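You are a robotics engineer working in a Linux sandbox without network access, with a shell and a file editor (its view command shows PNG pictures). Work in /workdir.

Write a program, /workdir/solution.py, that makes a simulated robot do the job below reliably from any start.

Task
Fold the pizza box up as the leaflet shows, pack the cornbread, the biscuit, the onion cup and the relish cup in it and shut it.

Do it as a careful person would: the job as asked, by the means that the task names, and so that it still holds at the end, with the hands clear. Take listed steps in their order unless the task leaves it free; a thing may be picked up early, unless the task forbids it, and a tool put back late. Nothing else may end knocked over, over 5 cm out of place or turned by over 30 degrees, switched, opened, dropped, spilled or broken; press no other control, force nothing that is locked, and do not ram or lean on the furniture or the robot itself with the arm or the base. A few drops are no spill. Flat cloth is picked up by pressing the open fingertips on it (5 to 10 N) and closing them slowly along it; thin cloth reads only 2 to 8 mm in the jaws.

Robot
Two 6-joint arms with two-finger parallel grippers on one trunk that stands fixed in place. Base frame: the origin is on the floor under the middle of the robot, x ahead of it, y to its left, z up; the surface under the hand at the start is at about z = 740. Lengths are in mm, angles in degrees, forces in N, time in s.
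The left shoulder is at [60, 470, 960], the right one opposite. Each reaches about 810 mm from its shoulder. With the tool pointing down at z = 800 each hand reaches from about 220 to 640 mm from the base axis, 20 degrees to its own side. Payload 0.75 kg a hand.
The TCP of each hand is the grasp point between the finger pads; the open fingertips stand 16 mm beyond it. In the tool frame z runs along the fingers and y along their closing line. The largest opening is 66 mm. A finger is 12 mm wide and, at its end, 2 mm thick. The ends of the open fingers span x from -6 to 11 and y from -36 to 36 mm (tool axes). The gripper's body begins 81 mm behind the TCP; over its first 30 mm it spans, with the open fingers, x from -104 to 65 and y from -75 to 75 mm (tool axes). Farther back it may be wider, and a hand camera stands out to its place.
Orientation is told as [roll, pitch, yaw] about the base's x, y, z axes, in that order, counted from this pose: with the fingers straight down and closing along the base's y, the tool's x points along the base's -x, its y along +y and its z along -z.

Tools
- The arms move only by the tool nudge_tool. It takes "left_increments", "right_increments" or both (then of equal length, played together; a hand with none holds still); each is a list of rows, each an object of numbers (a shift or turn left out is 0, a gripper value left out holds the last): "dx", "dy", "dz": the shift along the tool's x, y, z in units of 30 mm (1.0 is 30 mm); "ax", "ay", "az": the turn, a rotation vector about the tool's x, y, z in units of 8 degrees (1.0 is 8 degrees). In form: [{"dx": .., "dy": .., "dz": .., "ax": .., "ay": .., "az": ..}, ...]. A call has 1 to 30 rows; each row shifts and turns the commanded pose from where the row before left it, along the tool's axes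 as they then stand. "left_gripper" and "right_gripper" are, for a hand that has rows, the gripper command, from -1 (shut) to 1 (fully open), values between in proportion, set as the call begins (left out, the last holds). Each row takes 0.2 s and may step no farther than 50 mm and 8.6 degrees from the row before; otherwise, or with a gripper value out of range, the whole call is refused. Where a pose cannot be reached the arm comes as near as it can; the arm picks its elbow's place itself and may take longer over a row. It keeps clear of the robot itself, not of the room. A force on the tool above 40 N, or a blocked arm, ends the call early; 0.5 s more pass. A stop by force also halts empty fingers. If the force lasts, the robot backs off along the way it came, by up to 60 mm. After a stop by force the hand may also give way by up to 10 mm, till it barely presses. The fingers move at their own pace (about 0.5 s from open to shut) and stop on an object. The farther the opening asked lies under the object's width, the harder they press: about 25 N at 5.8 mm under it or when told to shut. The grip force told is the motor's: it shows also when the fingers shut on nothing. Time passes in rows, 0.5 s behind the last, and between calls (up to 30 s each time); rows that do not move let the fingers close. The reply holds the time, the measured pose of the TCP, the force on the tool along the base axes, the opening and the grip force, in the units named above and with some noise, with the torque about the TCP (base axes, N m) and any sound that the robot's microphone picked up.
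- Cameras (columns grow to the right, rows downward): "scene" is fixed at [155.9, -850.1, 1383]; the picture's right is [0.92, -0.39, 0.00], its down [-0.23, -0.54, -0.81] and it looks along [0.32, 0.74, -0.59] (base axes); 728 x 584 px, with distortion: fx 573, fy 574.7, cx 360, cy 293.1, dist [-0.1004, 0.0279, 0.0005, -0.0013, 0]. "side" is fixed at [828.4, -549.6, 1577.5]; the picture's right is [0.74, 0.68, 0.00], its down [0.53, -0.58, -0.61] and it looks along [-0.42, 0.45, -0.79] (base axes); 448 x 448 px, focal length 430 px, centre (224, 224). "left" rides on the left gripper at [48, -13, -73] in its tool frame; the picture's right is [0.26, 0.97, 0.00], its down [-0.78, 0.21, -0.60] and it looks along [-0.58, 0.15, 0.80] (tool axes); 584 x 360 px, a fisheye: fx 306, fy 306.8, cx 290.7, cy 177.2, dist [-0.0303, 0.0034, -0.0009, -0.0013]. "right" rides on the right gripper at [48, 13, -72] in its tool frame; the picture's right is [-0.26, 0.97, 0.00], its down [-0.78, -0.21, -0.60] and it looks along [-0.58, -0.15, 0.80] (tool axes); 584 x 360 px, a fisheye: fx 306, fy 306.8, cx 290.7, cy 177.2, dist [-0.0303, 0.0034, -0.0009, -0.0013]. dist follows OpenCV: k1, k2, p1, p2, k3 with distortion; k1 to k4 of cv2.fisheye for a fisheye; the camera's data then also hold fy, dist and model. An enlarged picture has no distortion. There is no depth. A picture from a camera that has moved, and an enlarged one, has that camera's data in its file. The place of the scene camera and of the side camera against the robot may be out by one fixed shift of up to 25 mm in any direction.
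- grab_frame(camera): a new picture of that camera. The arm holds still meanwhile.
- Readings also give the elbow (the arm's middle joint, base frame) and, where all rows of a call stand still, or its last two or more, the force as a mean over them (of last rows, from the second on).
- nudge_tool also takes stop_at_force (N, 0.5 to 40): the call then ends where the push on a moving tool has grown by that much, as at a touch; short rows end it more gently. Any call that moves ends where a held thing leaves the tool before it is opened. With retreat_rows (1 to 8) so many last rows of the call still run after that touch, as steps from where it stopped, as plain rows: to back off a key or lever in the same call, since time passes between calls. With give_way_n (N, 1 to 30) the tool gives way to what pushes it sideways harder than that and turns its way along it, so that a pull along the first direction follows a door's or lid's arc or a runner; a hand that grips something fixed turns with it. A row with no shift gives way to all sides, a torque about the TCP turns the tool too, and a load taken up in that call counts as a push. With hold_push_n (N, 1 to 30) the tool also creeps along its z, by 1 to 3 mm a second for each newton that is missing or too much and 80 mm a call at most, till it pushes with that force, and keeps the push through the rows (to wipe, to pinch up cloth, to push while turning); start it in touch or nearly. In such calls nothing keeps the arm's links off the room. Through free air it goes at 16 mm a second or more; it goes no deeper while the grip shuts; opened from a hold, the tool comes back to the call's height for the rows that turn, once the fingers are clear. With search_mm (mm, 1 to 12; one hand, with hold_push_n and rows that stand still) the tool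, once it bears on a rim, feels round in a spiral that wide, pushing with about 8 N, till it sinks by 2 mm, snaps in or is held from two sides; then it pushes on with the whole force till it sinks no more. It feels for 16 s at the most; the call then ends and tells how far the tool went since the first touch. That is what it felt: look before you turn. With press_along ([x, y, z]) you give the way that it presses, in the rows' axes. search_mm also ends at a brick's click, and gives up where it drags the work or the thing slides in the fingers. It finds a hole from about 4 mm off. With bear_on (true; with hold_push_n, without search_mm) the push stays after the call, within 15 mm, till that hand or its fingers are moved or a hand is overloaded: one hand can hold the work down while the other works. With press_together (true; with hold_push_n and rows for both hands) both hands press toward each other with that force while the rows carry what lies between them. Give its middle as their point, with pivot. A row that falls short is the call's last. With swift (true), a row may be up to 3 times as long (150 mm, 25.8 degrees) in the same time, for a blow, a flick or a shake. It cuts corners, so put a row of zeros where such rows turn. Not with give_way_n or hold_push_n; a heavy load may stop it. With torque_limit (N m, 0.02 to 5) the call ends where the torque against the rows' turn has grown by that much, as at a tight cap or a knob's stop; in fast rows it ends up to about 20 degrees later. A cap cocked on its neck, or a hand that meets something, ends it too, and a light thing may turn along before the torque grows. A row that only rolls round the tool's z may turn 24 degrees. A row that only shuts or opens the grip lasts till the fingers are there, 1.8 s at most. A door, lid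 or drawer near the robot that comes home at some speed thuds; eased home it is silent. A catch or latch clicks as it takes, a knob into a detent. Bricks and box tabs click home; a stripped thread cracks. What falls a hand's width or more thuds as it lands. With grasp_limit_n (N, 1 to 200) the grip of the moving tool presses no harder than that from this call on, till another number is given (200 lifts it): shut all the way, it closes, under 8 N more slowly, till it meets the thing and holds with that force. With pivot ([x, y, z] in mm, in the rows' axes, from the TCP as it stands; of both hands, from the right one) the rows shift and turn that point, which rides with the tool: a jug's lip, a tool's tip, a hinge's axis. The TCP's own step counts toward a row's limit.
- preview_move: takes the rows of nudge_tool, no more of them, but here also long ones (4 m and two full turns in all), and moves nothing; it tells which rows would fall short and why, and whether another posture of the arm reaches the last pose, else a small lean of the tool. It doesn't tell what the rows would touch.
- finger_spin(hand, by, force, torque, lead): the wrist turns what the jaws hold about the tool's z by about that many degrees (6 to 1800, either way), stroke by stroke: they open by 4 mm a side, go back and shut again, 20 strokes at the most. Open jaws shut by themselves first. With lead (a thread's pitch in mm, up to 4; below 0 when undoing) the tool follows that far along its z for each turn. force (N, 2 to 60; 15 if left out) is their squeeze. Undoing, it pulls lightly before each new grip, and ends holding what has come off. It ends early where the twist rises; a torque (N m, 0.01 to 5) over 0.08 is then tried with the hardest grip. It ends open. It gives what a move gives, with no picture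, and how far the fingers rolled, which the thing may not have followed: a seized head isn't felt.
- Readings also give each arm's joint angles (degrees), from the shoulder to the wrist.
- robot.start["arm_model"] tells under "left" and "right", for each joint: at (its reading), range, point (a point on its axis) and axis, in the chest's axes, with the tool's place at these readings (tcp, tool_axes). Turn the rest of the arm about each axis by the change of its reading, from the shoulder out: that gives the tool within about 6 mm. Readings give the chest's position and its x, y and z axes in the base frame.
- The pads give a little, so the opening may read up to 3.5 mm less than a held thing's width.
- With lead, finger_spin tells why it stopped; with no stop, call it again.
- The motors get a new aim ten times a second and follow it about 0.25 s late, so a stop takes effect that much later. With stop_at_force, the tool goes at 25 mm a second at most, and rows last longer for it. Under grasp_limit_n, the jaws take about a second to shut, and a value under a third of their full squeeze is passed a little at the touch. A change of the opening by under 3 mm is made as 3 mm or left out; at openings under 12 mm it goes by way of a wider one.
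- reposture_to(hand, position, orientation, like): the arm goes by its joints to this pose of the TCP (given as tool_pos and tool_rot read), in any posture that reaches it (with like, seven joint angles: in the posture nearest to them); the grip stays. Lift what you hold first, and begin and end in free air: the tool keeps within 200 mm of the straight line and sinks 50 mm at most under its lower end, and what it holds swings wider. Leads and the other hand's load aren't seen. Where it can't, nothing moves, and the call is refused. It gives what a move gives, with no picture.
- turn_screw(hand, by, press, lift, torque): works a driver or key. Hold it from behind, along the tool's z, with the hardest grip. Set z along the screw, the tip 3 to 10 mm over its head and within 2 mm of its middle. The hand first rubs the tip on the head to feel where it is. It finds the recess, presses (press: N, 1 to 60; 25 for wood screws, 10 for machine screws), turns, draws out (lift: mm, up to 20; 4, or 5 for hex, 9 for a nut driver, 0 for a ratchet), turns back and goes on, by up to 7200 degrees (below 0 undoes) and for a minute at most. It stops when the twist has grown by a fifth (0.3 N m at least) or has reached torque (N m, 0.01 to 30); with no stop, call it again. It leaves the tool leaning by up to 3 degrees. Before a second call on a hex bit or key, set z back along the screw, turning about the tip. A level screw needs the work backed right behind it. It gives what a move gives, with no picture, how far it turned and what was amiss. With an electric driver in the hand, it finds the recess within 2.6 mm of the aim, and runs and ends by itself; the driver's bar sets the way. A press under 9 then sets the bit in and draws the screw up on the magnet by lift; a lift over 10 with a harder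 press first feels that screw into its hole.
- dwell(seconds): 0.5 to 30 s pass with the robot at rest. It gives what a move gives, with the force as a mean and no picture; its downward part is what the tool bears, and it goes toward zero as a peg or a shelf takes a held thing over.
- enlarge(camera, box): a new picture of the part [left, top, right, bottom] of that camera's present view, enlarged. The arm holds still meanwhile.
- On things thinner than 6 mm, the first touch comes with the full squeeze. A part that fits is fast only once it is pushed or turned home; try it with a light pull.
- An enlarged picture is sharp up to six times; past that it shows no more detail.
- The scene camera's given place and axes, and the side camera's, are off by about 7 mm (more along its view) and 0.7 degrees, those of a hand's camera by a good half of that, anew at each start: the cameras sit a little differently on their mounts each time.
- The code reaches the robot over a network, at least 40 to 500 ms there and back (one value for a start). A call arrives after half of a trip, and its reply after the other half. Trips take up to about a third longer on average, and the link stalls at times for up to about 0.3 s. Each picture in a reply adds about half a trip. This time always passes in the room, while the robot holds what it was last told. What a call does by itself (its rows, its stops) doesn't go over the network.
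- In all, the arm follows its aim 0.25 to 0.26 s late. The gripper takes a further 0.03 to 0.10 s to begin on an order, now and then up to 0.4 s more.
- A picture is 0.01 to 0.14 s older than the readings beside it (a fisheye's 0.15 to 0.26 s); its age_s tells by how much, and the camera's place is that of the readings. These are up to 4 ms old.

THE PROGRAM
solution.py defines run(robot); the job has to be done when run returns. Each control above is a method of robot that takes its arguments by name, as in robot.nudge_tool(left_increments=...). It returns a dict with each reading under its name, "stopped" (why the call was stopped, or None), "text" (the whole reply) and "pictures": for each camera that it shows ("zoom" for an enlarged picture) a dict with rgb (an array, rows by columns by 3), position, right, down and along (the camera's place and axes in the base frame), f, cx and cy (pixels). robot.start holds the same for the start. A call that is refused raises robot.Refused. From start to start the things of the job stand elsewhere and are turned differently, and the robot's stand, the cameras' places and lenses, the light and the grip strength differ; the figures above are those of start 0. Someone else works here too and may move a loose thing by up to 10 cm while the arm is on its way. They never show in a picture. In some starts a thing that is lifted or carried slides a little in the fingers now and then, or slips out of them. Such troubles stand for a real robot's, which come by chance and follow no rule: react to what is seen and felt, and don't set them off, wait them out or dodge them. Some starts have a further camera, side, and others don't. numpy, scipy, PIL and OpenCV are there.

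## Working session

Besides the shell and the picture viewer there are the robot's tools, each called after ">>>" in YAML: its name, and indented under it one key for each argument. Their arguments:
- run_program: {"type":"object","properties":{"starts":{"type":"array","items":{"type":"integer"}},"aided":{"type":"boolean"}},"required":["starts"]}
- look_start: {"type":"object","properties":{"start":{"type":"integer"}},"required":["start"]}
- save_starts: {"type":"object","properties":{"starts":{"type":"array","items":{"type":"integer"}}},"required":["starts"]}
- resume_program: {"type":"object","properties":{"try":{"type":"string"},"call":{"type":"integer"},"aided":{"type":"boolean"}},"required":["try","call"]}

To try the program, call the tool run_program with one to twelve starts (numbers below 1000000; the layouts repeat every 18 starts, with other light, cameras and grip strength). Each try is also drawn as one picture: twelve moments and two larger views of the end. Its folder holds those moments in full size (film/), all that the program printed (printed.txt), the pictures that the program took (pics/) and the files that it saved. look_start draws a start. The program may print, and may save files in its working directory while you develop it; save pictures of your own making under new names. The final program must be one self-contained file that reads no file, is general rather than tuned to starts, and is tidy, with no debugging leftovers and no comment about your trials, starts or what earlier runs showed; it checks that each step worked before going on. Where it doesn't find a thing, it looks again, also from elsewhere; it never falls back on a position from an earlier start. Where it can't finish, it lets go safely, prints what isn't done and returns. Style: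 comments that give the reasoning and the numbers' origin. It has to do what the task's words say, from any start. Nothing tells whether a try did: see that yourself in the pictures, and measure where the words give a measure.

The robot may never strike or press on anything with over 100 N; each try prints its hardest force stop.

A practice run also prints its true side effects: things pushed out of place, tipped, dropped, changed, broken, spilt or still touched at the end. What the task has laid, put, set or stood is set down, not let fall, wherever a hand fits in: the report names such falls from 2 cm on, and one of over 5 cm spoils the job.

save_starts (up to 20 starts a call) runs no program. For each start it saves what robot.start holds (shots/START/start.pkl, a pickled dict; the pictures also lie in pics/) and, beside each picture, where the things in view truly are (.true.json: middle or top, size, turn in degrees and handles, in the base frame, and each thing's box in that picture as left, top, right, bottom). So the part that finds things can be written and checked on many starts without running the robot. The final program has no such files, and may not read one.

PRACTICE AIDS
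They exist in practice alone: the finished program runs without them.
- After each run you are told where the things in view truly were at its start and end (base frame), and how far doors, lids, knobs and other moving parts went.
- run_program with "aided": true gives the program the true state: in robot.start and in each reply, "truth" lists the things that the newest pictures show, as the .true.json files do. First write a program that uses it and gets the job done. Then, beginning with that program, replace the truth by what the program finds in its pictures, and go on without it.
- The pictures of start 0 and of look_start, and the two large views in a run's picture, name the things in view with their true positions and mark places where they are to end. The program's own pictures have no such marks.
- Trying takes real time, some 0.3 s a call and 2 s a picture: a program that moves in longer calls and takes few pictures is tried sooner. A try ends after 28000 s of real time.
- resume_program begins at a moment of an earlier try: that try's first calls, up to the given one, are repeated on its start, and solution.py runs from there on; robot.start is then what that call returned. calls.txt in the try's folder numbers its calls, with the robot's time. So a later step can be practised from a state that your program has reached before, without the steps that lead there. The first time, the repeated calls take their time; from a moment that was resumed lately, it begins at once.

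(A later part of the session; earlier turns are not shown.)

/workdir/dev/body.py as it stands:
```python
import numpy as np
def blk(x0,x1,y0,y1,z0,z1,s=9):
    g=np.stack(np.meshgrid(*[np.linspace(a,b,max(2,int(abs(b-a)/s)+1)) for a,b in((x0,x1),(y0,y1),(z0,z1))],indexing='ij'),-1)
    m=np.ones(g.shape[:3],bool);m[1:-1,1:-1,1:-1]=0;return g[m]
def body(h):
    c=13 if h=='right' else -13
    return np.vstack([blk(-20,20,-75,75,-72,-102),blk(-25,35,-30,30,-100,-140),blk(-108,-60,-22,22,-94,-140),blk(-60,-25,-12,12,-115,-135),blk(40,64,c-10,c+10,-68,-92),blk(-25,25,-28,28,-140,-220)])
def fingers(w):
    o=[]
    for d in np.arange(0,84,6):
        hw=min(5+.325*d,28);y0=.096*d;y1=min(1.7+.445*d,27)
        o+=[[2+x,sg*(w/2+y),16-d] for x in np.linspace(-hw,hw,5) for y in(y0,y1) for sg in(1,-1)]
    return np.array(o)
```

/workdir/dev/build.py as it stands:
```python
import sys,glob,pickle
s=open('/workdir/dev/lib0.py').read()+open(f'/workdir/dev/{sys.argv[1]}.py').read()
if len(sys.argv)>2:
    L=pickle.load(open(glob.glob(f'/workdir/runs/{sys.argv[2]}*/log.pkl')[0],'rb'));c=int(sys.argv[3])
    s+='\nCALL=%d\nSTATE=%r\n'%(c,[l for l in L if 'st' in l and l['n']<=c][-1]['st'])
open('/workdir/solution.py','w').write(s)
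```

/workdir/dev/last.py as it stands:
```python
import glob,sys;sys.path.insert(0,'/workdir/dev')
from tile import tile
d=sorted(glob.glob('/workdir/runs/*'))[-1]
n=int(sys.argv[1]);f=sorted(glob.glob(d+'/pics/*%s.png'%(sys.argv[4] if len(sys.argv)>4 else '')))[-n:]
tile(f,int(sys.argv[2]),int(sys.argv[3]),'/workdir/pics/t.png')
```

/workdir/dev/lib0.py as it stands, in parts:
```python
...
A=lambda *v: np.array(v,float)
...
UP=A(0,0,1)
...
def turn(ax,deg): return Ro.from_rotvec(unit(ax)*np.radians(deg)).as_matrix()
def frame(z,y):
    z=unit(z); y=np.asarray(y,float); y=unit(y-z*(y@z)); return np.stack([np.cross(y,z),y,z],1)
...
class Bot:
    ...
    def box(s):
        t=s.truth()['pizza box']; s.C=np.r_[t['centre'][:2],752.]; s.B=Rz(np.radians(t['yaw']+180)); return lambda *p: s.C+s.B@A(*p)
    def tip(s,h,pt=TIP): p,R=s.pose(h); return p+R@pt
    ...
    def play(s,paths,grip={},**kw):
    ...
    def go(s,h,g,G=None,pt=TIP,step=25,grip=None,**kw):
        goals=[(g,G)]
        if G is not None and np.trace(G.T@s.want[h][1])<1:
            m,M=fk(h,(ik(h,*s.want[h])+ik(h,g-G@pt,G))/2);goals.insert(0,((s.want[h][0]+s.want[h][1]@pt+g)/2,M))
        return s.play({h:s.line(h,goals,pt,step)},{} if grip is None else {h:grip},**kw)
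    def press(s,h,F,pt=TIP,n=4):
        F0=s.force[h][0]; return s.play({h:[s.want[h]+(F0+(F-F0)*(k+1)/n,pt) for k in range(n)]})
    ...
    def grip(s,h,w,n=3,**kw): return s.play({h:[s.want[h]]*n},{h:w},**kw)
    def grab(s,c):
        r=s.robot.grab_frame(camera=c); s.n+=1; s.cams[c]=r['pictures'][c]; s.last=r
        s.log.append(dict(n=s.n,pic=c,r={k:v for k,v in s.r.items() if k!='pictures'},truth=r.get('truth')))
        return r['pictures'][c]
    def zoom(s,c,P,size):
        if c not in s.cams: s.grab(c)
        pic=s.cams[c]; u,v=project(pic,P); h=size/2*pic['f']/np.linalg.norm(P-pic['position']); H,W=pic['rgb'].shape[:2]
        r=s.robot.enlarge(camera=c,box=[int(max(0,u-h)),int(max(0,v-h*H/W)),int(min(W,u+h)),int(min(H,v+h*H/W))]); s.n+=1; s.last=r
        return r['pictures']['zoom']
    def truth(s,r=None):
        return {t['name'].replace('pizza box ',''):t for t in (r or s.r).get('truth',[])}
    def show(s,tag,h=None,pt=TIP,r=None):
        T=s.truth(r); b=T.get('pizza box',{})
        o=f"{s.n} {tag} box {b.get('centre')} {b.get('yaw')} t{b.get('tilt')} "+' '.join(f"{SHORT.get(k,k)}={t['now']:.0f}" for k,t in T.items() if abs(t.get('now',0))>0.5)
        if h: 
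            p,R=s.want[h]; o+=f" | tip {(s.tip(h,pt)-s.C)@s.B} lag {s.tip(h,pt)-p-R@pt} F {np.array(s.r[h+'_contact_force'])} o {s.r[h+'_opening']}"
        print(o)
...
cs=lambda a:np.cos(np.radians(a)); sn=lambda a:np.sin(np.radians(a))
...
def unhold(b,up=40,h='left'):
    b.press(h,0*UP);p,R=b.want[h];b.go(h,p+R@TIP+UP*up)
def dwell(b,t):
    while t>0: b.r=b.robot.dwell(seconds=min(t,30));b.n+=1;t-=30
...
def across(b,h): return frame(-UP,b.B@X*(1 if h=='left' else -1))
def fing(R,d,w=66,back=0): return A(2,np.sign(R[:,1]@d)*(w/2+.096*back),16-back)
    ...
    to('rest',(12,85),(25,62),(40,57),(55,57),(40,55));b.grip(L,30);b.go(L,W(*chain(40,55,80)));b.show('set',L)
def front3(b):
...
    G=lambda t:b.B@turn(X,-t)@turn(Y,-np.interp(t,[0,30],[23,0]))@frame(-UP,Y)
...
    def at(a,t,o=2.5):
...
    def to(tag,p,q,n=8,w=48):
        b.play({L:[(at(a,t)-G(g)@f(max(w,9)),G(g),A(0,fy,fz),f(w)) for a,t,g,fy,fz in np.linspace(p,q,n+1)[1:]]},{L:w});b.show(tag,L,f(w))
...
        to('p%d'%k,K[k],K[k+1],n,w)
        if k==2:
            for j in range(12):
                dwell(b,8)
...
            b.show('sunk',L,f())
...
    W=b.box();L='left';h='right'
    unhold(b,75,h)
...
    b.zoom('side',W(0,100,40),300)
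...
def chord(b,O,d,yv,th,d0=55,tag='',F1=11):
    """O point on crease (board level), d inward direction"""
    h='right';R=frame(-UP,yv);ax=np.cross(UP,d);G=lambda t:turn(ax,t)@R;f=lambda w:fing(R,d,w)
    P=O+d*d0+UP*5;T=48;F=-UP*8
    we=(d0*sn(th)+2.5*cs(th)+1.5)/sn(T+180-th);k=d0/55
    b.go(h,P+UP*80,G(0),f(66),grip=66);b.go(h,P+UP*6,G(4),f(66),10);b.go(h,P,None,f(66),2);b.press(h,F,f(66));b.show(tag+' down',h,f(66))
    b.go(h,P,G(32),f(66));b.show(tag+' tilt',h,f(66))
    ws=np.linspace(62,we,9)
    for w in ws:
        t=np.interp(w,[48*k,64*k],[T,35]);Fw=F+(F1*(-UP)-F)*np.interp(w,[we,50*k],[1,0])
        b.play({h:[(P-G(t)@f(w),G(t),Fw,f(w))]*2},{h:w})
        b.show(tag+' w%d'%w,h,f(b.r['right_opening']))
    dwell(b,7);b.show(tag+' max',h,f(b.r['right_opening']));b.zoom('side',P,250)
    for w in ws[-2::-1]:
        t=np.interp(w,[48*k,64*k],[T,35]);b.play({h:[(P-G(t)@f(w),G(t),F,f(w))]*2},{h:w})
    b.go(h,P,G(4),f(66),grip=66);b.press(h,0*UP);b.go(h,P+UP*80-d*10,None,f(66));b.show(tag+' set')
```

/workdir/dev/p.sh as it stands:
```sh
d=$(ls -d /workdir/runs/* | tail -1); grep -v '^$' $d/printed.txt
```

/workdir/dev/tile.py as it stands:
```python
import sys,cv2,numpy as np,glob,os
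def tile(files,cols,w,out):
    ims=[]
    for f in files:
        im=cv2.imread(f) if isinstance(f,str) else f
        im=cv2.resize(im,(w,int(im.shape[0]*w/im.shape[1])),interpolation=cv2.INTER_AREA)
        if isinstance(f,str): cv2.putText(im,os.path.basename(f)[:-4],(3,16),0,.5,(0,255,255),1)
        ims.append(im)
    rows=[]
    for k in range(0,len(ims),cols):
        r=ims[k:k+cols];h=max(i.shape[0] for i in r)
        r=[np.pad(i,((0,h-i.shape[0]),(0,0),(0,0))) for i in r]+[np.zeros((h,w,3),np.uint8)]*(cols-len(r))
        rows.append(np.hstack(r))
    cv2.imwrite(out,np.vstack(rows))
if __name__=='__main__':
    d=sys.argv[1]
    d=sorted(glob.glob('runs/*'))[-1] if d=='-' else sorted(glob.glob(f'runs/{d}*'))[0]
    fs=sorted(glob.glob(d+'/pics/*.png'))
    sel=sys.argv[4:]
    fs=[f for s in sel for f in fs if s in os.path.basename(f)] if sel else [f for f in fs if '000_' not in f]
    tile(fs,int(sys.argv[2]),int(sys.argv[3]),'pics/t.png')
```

>>> resume_program:
  try: "036_start0"
  call: 174
  aided: true

```text
start 0: the program ran to its end; ended at 436 s after 23 calls; force stops 1, the hardest at 40 N; side effects: pz box front is still touched; pz box inner is still touched; picture: runs/037_start0/film.png
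truly, at the start (base frame, mm): pizza box middle [452.0, -150.0, 753.0], turned -179.0 degrees; cornbread middle [334.0, 158.0, 770.0], turned -68.0 degrees; pizza box inside top [452.0, -151.0, 755.0], turned -179.0 degrees; biscuit middle [406.0, 170.0, 769.0], turned 103.0 degrees; onion cup middle [490.0, 164.0, 766.0], turned 91.0 degrees; relish cup middle [569.0, 165.0, 766.0], turned 91.0 degrees; sheet pan middle [435.0, 220.0, 757.0], turned 126.0 degrees; pizza box right side middle [334.0, -151.0, 753.0], turned to 0.0 degrees (shut 90.0, open 0.0); pizza box right front ear middle [333.0, -29.0, 753.0], turned to -0.0 degrees (shut 90.0, open 0.0); black packing board middle [453.0, -171.0, 746.0], turned -89.0 degrees; pizza box front wall middle [451.0, -26.0, 753.0], turned to -0.0 degrees (shut 90.0, open 0.0); pizza box right back ear middle [336.0, -274.0, 753.0], turned to 0.0 degrees (shut 90.0, open 0.0); pizza box inner wall middle [450.0, 33.0, 753.0], turned to 0.0 degrees (shut 90.0, open 0.0); pizza box wall top middle [451.0, 3.0, 753.0], turned to -0.0 degrees (shut 90.0, open 0.0); pizza box back wall middle [454.0, -273.0, 753.0], turned to -0.0 degrees (shut 90.0, open 0.0); pizza box left side middle [570.0, -148.0, 753.0], turned to 0.0 degrees (shut 90.0, open 0.0)
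truly, at the end (base frame, mm): pizza box middle [398.0, -115.0, 756.0], turned 179.0 degrees; cornbread middle [334.0, 159.0, 770.0], turned -68.0 degrees; pizza box inside top [398.0, -116.0, 758.0], turned 179.0 degrees; biscuit middle [406.0, 170.0, 769.0], turned 103.0 degrees; onion cup middle [490.0, 164.0, 766.0], turned 91.0 degrees; relish cup middle [569.0, 165.0, 766.0], turned 91.0 degrees; pizza box inner wall middle [399.0, -33.0, 792.0], turned to 116.0 degrees (shut 90.0, open 0.0); pizza box wall top middle [400.0, -21.0, 814.0], turned to 42.4 degrees (shut 90.0, open 0.0); pizza box front wall middle [400.0, -18.0, 785.0], turned to 89.2 degrees (shut 90.0, open 0.0); pizza box right front ear middle [337.0, -21.0, 786.0], turned to 89.5 degrees (shut 90.0, open 0.0); pizza box left side middle [490.0, -117.0, 783.0], turned to 88.1 degrees (shut 90.0, open 0.0); pizza box right side middle [305.0, -114.0, 783.0], turned to 88.1 degrees (shut 90.0, open 0.0); black packing board middle [452.0, -171.0, 746.0], turned -89.0 degrees; pizza box left back ear middle [459.0, -213.0, 781.0], turned to 84.5 degrees (shut 90.0, open 0.0); pizza box right back ear middle [333.0, -210.0, 781.0], turned to 84.9 degrees (shut 90.0, open 0.0); pizza box back wall middle [395.0, -238.0, 754.0], turned to 3.6 degrees (shut 90.0, open 0.0)
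truly, parts that move: pizza box right side turns from 90 (shut) to 0 (open) degrees: 0 at the start, 0 to 90.2 on the way, 88.1 at the end; pizza box right front ear turns from 90 (shut) to 0 (open) degrees: -0 at the start, -0 to 90 on the way, 89.5 at the end; pizza box front wall turns from 90 (shut) to 0 (open) degrees: -0 at the start, -0 to 90.5 on the way, 89.2 at the end; pizza box right back ear turns from 90 (shut) to 0 (open) degrees: 0 at the start, 0 to 85 on the way, 84.9 at the end; pizza box inner wall turns from 90 (shut) to 0 (open) degrees: 0 at the start, 0 to 139.1 on the way, 116 at the end; pizza box wall top turns from 90 (shut) to 0 (open) degrees: -0 at the start, -0 to 59.5 on the way, 42.4 at the end; pizza box back wall turns from 90 (shut) to 0 (open) degrees: -0 at the start, -0 to 4.5 on the way, 3.6 at the end; pizza box left side turns from 90 (shut) to 0 (open) degrees: 0 at the start, 0 to 90.2 on the way, 88.1 at the end
```

```bash
cd /workdir && sh dev/p.sh | sed -E 's/ (fbe|nbe|bw)=[0-9]+//g' | cut -c1-230; python3 dev/last.py 2 2 500 zoom
```

```text
179 on box [383.0, -121.0, 754.0] 179.0 t0 iw=120 fw=90 wt=59 nfe=90 ffe=90 fs=90 ns=90 | tip [74.1 95.8 75.1] lag [ 4.1  1.7 14.1] F [-4.1 -3.7  7.9] o 0.0
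181 F8 box [383.0, -121.0, 754.0] 179.0 t0 iw=120 fw=90 wt=60 ffe=90 nfe=90 fs=90 ns=90 | tip [74.2 83.3 53. ] lag [  4.1 -10.8  -8. ] F [4.4 1.  3.2] o 0.0
None
183 F14 box [382.0, -121.0, 753.0] 179.0 t0 iw=120 fw=90 wt=60 ffe=90 nfe=90 fs=90 ns=90 | tip [71.4 76.4 40.2] lag [  1.1 -17.6 -20.8] F [-0.6 -2.1  4.2] o 0.0
None
185 F20 box [382.0, -121.0, 753.0] 179.0 t0 iw=120 fw=90 wt=60 ffe=90 nfe=90 fs=90 ns=90 | tip [62.9 72.7 26.8] lag [ -7.5 -21.2 -34.2] F [-0.6 -0.1  2.3] o 0.0
None
187 F25 box [382.0, -121.0, 753.0] 179.0 t0 iw=120 fw=90 wt=60 ffe=90 nfe=90 fs=90 ns=90 | tip [58.3 67.7 17.1] lag [-12.2 -26.1 -43.9] F [-0.4 -1.2  1.7] o 0.0
None
188 ease box [382.0, -120.0, 753.0] 179.0 t0 iw=123 fw=90 wt=53 ffe=90 nfe=90 fs=89 ns=89 | tip [-1.2 92.4 19.6] lag [-1.2 -2.6  9.6] F [ 0.7 -3.2  2.1] o 11.0
189 ease box [382.0, -120.0, 753.0] 179.0 t0 iw=121 fw=90 wt=54 ffe=90 nfe=90 fs=89 ns=89 | tip [57.8 67.6 16.3] lag [-12.6 -26.2 -44.7] F [-1.3 -0.9  1. ] o 0.0
None
193 off box [391.0, -119.0, 758.0] 179.0 t3 iw=121 fw=90 wt=55 ffe=90 nfe=90 fs=89 ns=89 | tip [59.9 79.7 36.8] lag [-10.3 -14.1 -54.2] F [ 17.1  12.6 -33. ] o 0.0
  !! 195 stopped in row 1 (right hand): the force on the tool passed its limit at 40 N (the readings are from after the stop) (hand on the other arm); the commanded pose is now the measured one [] None
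195 abort box [398.0, -111.0, 756.0] 179.0 t2 iw=107 wt=40 fw=88 ffe=89 nfe=89 fs=88 ns=88
```

```bash
cd /workdir
python3 - <<'E'
s=open('dev/lib0.py').read()
a=s.index("def front3");c=s.index("def chord")
s=s[:a]+'''def front3(b):
    L='left';W=b.box();b.grab('side');T=b.truth(b.last);a0=T['front wall']['now'];t0=T['inner wall']['now']+1;x=-48;r=43
    G=lambda t:b.B@turn(X,-t)@turn(Y,-np.interp(t,[0,30],[23,0]))@frame(-UP,Y)
    f=lambda w=58:fing(G(0),-Y,w)
    def at(a,t,o=2.5):
        k=np.interp(t,[55,140,180],[1,10,60]);return W(x,96.5+53.1*cs(a)+6.6*cs(a+k)+r*cs(a+t)+o*sn(a+t),1.5+53.1*sn(a)+6.6*sn(a+k)+r*sn(a+t)-o*cs(a+t))
    b.go(L,at(a0,t0,15)+UP*40,G(32),f(),grip=58);b.go(L,at(a0,t0,15),pt=f(),step=10)
    def to(tag,p,q,n=8,w=48):
        b.play({L:[(at(a,t)-G(g)@f(max(w,9)),G(g),A(0,fy,fz),f(w)) for a,t,g,fy,fz in np.linspace(p,q,n+1)[1:]]},{L:w});b.show(tag,L,f(w))
    K=[(a0,t0,32,0,0),(84,80,5,-3,-1),(81,102,0,2,-7),(78,122,0,3,-8),(85,140,0,3,-7),(89,152,0,2,-5),(90,165,0,0,-4),(90,180,0,0,-4)]
    for k,(n,w) in enumerate(((20,58),(8,58),(8,58),(8,48),(6,36),(6,22),(4,0))):
        to('p%d'%k,K[k],K[k+1],n,w)
        if k==2:
            for j in range(12):
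                dwell(b,8)
                if b.tip(L,f())[2]<752+52: break
            b.show('sunk',L,f())
    for j in range(8):
        dwell(b,4);b.show('wait',L)
        if b.r['left_opening']<10: break
def front4(b):
    W=b.box();L='left';h='right'
    unhold(b,75,h)
    R=turn(b.B@X,40)@across(b,h);f=A(2+5+.325*14,0,2)
    b.go(h,W(60,20,90),R,f,grip=10);b.go(h,W(60,90,80),pt=f,step=10);b.go(h,W(60,90,60),pt=f,step=3);b.show('on',h,f)
    for F in (8,14,19,23): b.press(h,-A(0,.3,.95)*F,f);dwell(b,2);b.show('F%d'%F,h,f);print(b.r.get('sound'))
    b.grip(L,10);b.show('ease',L);dwell(b,2);b.show('ease',h,f);print(b.r.get('sound'))
    b.zoom('side',W(0,100,40),300)
    unhold(b,30,h);b.show('off',h);b.go(h,W(60,-40,110))
    b.press(L,0*UP);b.grip(L,30);b.go(L,W(-68,95,90));b.show('free',L);b.zoom('side',W(0,100,40),300)
'''+s[c:]
open('dev/lib0.py','w').write(s)
E
cat > dev/e10.py <<'E'
def main(b):
    front3(b);front4(b)
E
python3 dev/build.py e10 028 153; python3 dev/dry.py 0 383 -121
```

```text
dry ok14 {'CLOSE 5 at [  3.  67. 157.] L [-54.  92.  30.] R [58. 99. 89.]'} 
15 {'CLOSE 11 at [-16.  60. 145.] L [-54.  92.  30.] R [58. 99. 69.]'} 
16 {'CLOSE 11 at [-16.  60. 145.] L [-54.  92.  30.] R [58. 99. 69.]'} 
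17 {'CLOSE 11 at [-16.  60. 145.] L [-54.  92.  30.] R [58. 99. 69.]'} 
18 {'CLOSE 11 at [-16.  60. 145.] L [-54.  92.  30.] R [58. 99. 69.]'} 
19 {'CLOSE 11 at [-16.  60. 145.] L [-54.  92.  30.] R [58. 99. 69.]'} 
20 {'CLOSE 11 at [-16.  60. 145.] L [-54.  92.  30.] R [58. 99. 69.]'} 
22 {'CLOSE 11 at [-16.  60. 145.] L [-54.  92.  30.] R [58. 99. 69.]'} 
23 {'CLOSE 4 at [-16.  66. 167.] L [-54.  92.  30.] R [58. 99. 99.]'} 
```

```bash
cd /workdir && python3 - <<'E'
s=open('dev/lib0.py').read()
a=s.index("def front3");c=s.index("def chord")
t=s[a:c].replace("[0,30],[23,0]","[0,25],[29,0]").replace("W(60,","W(68,")
open('dev/lib0.py','w').write(s[:a]+t+s[c:])
E
python3 dev/build.py e10 028 153; python3 dev/dry.py 0 383 -121
```

```text
dry ok14 {'CLOSE 8 at [ -8.  66. 157.] L [-56.  92.  30.] R [66. 99. 89.]'} 
15 {'CLOSE 19 at [ -8.  60. 145.] L [-56.  92.  30.] R [66. 99. 69.]'} 
16 {'CLOSE 19 at [ -8.  60. 145.] L [-56.  92.  30.] R [66. 99. 69.]'} 
17 {'CLOSE 19 at [ -8.  60. 145.] L [-56.  92.  30.] R [66. 99. 69.]'} 
18 {'CLOSE 19 at [ -8.  60. 145.] L [-56.  92.  30.] R [66. 99. 69.]'} 
19 {'CLOSE 19 at [ -8.  60. 145.] L [-56.  92.  30.] R [66. 99. 69.]'} 
20 {'CLOSE 19 at [ -8.  60. 145.] L [-56.  92.  30.] R [66. 99. 69.]'} 
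22 {'CLOSE 19 at [ -8.  60. 145.] L [-56.  92.  30.] R [66. 99. 69.]'} 
23 {'CLOSE 5 at [ -8.  66. 167.] L [-56.  92.  30.] R [66. 99. 99.]'} 
```

>>> resume_program:
  try: "028_start0"
  call: 153
  aided: true

```text
start 0: the program ran to its end; ended at 412 s after 36 calls; force stops 0; side effects: pz box front is still touched; pz box inner is still touched; picture: runs/038_start0/film.png
truly, at the start (base frame, mm): pizza box middle [452.0, -150.0, 753.0], turned -179.0 degrees; cornbread middle [334.0, 158.0, 770.0], turned -68.0 degrees; pizza box inside top [452.0, -151.0, 755.0], turned -179.0 degrees; biscuit middle [406.0, 170.0, 769.0], turned 103.0 degrees; onion cup middle [490.0, 164.0, 766.0], turned 91.0 degrees; relish cup middle [569.0, 165.0, 766.0], turned 91.0 degrees; sheet pan middle [435.0, 220.0, 757.0], turned 126.0 degrees; pizza box right side middle [334.0, -151.0, 753.0], turned to 0.0 degrees (shut 90.0, open 0.0); pizza box right front ear middle [333.0, -29.0, 753.0], turned to -0.0 degrees (shut 90.0, open 0.0); black packing board middle [453.0, -171.0, 746.0], turned -89.0 degrees; pizza box front wall middle [451.0, -26.0, 753.0], turned to -0.0 degrees (shut 90.0, open 0.0); pizza box right back ear middle [336.0, -274.0, 753.0], turned to 0.0 degrees (shut 90.0, open 0.0); pizza box inner wall middle [450.0, 33.0, 753.0], turned to 0.0 degrees (shut 90.0, open 0.0); pizza box wall top middle [451.0, 3.0, 753.0], turned to -0.0 degrees (shut 90.0, open 0.0); pizza box back wall middle [454.0, -273.0, 753.0], turned to -0.0 degrees (shut 90.0, open 0.0); pizza box left side middle [570.0, -148.0, 753.0], turned to 0.0 degrees (shut 90.0, open 0.0)
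truly, at the end (base frame, mm): pizza box middle [368.0, -98.0, 789.0], turned 178.0 degrees; cornbread middle [334.0, 159.0, 770.0], turned -68.0 degrees; pizza box inside top [368.0, -100.0, 790.0], turned 178.0 degrees; biscuit middle [406.0, 170.0, 769.0], turned 103.0 degrees; onion cup middle [490.0, 164.0, 766.0], turned 91.0 degrees; relish cup middle [569.0, 165.0, 766.0], turned 91.0 degrees; pizza box right front ear middle [310.0, -12.0, 840.0], turned to 89.4 degrees (shut 90.0, open 0.0); pizza box inner wall middle [373.0, -28.0, 842.0], turned to 108.0 degrees (shut 90.0, open 0.0); pizza box front wall middle [373.0, -9.0, 837.0], turned to 87.9 degrees (shut 90.0, open 0.0); pizza box wall top middle [374.0, -17.0, 865.0], turned to 41.9 degrees (shut 90.0, open 0.0); pizza box left side middle [461.0, -107.0, 810.0], turned to 88.4 degrees (shut 90.0, open 0.0); pizza box left back ear middle [429.0, -200.0, 791.0], turned to 84.5 degrees (shut 90.0, open 0.0); pizza box right side middle [277.0, -102.0, 820.0], turned to 88.4 degrees (shut 90.0, open 0.0); pizza box left front ear middle [436.0, -15.0, 833.0], turned to 89.4 degrees (shut 90.0, open 0.0); black packing board middle [452.0, -171.0, 746.0], turned -89.0 degrees; pizza box back wall middle [364.0, -219.0, 766.0], turned to 9.2 degrees (shut 90.0, open 0.0)
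truly, parts that move: pizza box right side turns from 90 (shut) to 0 (open) degrees: 0 at the start, 0 to 90.1 on the way, 88.4 at the end; pizza box right front ear turns from 90 (shut) to 0 (open) degrees: -0 at the start, -0 to 92.2 on the way, 89.4 at the end; pizza box front wall turns from 90 (shut) to 0 (open) degrees: -0 at the start, -0 to 90.6 on the way, 87.9 at the end; pizza box right back ear turns from 90 (shut) to 0 (open) degrees: 0 at the start, 0 to 85 on the way, 85 at the end; pizza box inner wall turns from 90 (shut) to 0 (open) degrees: 0 at the start, 0 to 138.2 on the way, 108 at the end; pizza box wall top turns from 90 (shut) to 0 (open) degrees: -0 at the start, -0 to 59.7 on the way, 41.9 at the end; pizza box back wall turns from 90 (shut) to 0 (open) degrees: -0 at the start, -0 to 9.2 on the way, 9.2 at the end; pizza box left side turns from 90 (shut) to 0 (open) degrees: 0 at the start, 0 to 90.4 on the way, 88.4 at the end
```

```bash
cd /workdir && sh dev/p.sh | sed -E 's/ (fbe|nbe|bw)=[0-9]+//g' | cut -c1-230; python3 dev/last.py 2 2 500 zoom
```

```text
157 p0 box [384.0, -122.0, 753.0] 179.0 t0 iw=84 nfe=86 wt=6 fw=78 fs=77 ns=78 | tip [-48.   59.8  75.1] lag [-0.1 -1.8 -0. ] F [-3.5 11.7  1.9] o 57.8
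158 p1 box [384.0, -122.0, 753.0] 179.0 t0 nfe=89 iw=90 wt=7 fw=79 fs=78 ns=78 | tip [-47.6  59.2  69.1] lag [ 0.4 -2.9  8.3] F [-1.2  2.6 13. ] o 58.7
159 p2 box [384.0, -122.0, 753.0] 179.0 t0 nfe=92 iw=92 wt=7 fw=81 fs=79 ns=79 | tip [-47.3  56.9  65.3] lag [ 0.5 -9.8 17.6] F [  5.1 -16.6  19.7] o 59.6
161 sunk box [383.0, -121.0, 753.0] 179.0 t0 nfe=89 wt=7 iw=117 fw=82 fs=88 ns=88 | tip [-50.1  64.6  46.3] lag [-2.1 -2.1 -1.4] F [  4.8 -10.9   7.9] o 59.7
162 p3 box [383.0, -120.0, 753.0] 179.0 t0 nfe=90 fw=90 iw=138 wt=14 fs=90 ns=90 | tip [-52.7  73.6  25.3] lag [-4.6  5.3 -7.1] F [ 1.1 -5.8  7.4] o 48.4
163 p4 box [383.0, -120.0, 753.0] 179.0 t0 nfe=90 iw=137 fw=90 wt=18 fs=90 ns=90 | tip [-53.5  73.8  20. ] lag [-5.4  2.2 -4.3] F [ 1.  -5.4  6.7] o 37.0
164 p5 box [383.0, -120.0, 753.0] 179.0 t0 nfe=90 iw=134 fw=90 wt=23 ns=90 fs=90 | tip [-54.2  76.6  19.7] lag [-6.3 -1.9  1.1] F [  1.8 -10.2   3.7] o 23.3
165 p6 box [383.0, -120.0, 753.0] 179.0 t0 nfe=90 iw=131 fw=90 wt=35 fs=90 ns=90 | tip [-53.8  90.3  19.5] lag [-5.8 -2.4  4.6] F [ 1.1 -9.2  7.5] o 17.1
166 wait box [383.0, -120.0, 753.0] 179.0 t0 nfe=90 iw=122 fw=91 wt=56 fs=90 ns=90 | tip [-53.1  94.2  18.2] lag [-5.1  1.5  3.3] F [-1.8 -3.   7.6] o 8.8
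171 on box [383.0, -121.0, 753.0] 179.0 t0 nfe=90 ffe=90 iw=120 fw=90 wt=59 ns=90 fs=90 | tip [66.1 90.2 60. ] lag [-1.9  0.2 -0. ] F [-3.9 -2.5  5.8] o 9.9
173 F8 box [383.0, -121.0, 753.0] 178.0 t0 nfe=90 ffe=90 iw=120 fw=90 wt=59 ns=90 fs=90 | tip [66.2 91.3 58.6] lag [-1.7  1.3 -1.4] F [-2.7  0.6 12.2] o 9.8
None
175 F14 box [383.0, -122.0, 753.0] 178.0 t0 nfe=90 ffe=90 iw=120 fw=90 wt=59 ns=90 fs=90 | tip [66.  90.8 58.7] lag [-2.   0.8 -1.3] F [ 2.2  6.1 17.4] o 9.3
None
177 F19 box [383.0, -122.0, 753.0] 178.0 t0 nfe=90 ffe=90 iw=120 fw=90 wt=60 ns=90 fs=90 | tip [65.8 90.7 58.8] lag [-2.2  0.8 -1.2] F [ 5.5 10.1 21.4] o 9.2
None
179 F23 box [382.0, -122.0, 753.0] 178.0 t0 nfe=90 ffe=90 iw=120 fw=90 wt=60 ns=90 fs=90 | tip [65.7 90.4 58.8] lag [-2.3  0.4 -1.2] F [ 2.2  9.6 26.1] o 9.0
None
180 ease box [382.0, -122.0, 753.0] 178.0 t0 nfe=90 ffe=90 iw=120 fw=90 wt=58 ns=90 fs=90 | tip [-52.   90.6  18.1] lag [-5.  -0.1  3.2] F [ 2.1 -4.4 -0.5] o 10.0
181 ease box [382.0, -123.0, 753.0] 178.0 t0 nfe=90 ffe=90 iw=120 fw=90 wt=58 ns=90 fs=90 | tip [65.7 90.3 59. ] lag [-2.3  0.3 -1. ] F [ 1.7  8.4 25.5] o 9.1
None
184 off box [382.0, -123.0, 753.0] 178.0 t0 nfe=90 iw=120 fw=90 wt=58 ffe=90 ns=90 fs=90 | tip [ 65.1 107.9  78.5] lag [-2.9  1.6 -6.9] F [-1.4 -0.5 -4.6] o 9.9
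188 free box [368.0, -98.0, 789.0] 178.0 t13 nfe=89 iw=108 fw=88 wt=42 fs=88 ns=88 ffe=89 | tip [-67.6  99.   83.5] lag [ 0.5  4.  -6.5] F [ 3.2 -9.6 -4.3] o 28.3
```

```bash
cd /workdir && ls dev runs | head -100
```

```text
dev:
body.py
build.py
cal.pkl
cal.py
cal2.py
cam.py
dry.py
e1.py
e10.py
e11.py
e2.py
e3.py
e4.py
e5.py
e6.py
e7.py
e8.py
e9.py
last.py
lib0.py
p.sh
tile.py

runs:
002_start0
003_start0
004_start0
005_start0
005_start1
005_start2
006_start0
007_start0
008_start0
009_start0
010_start0
011_start0
012_start0
013_start0
014_start0
015_start0
016_start0
017_start0
018_start0
019_start0
020_start0
021_start0
022_start0
023_start0
024_start0
025_start0
026_start0
027_start0
028_start0
029_start0
030_start0
031_start0
032_start0
033_start0
034_start0
035_start0
036_start0
037_start0
038_start0
```

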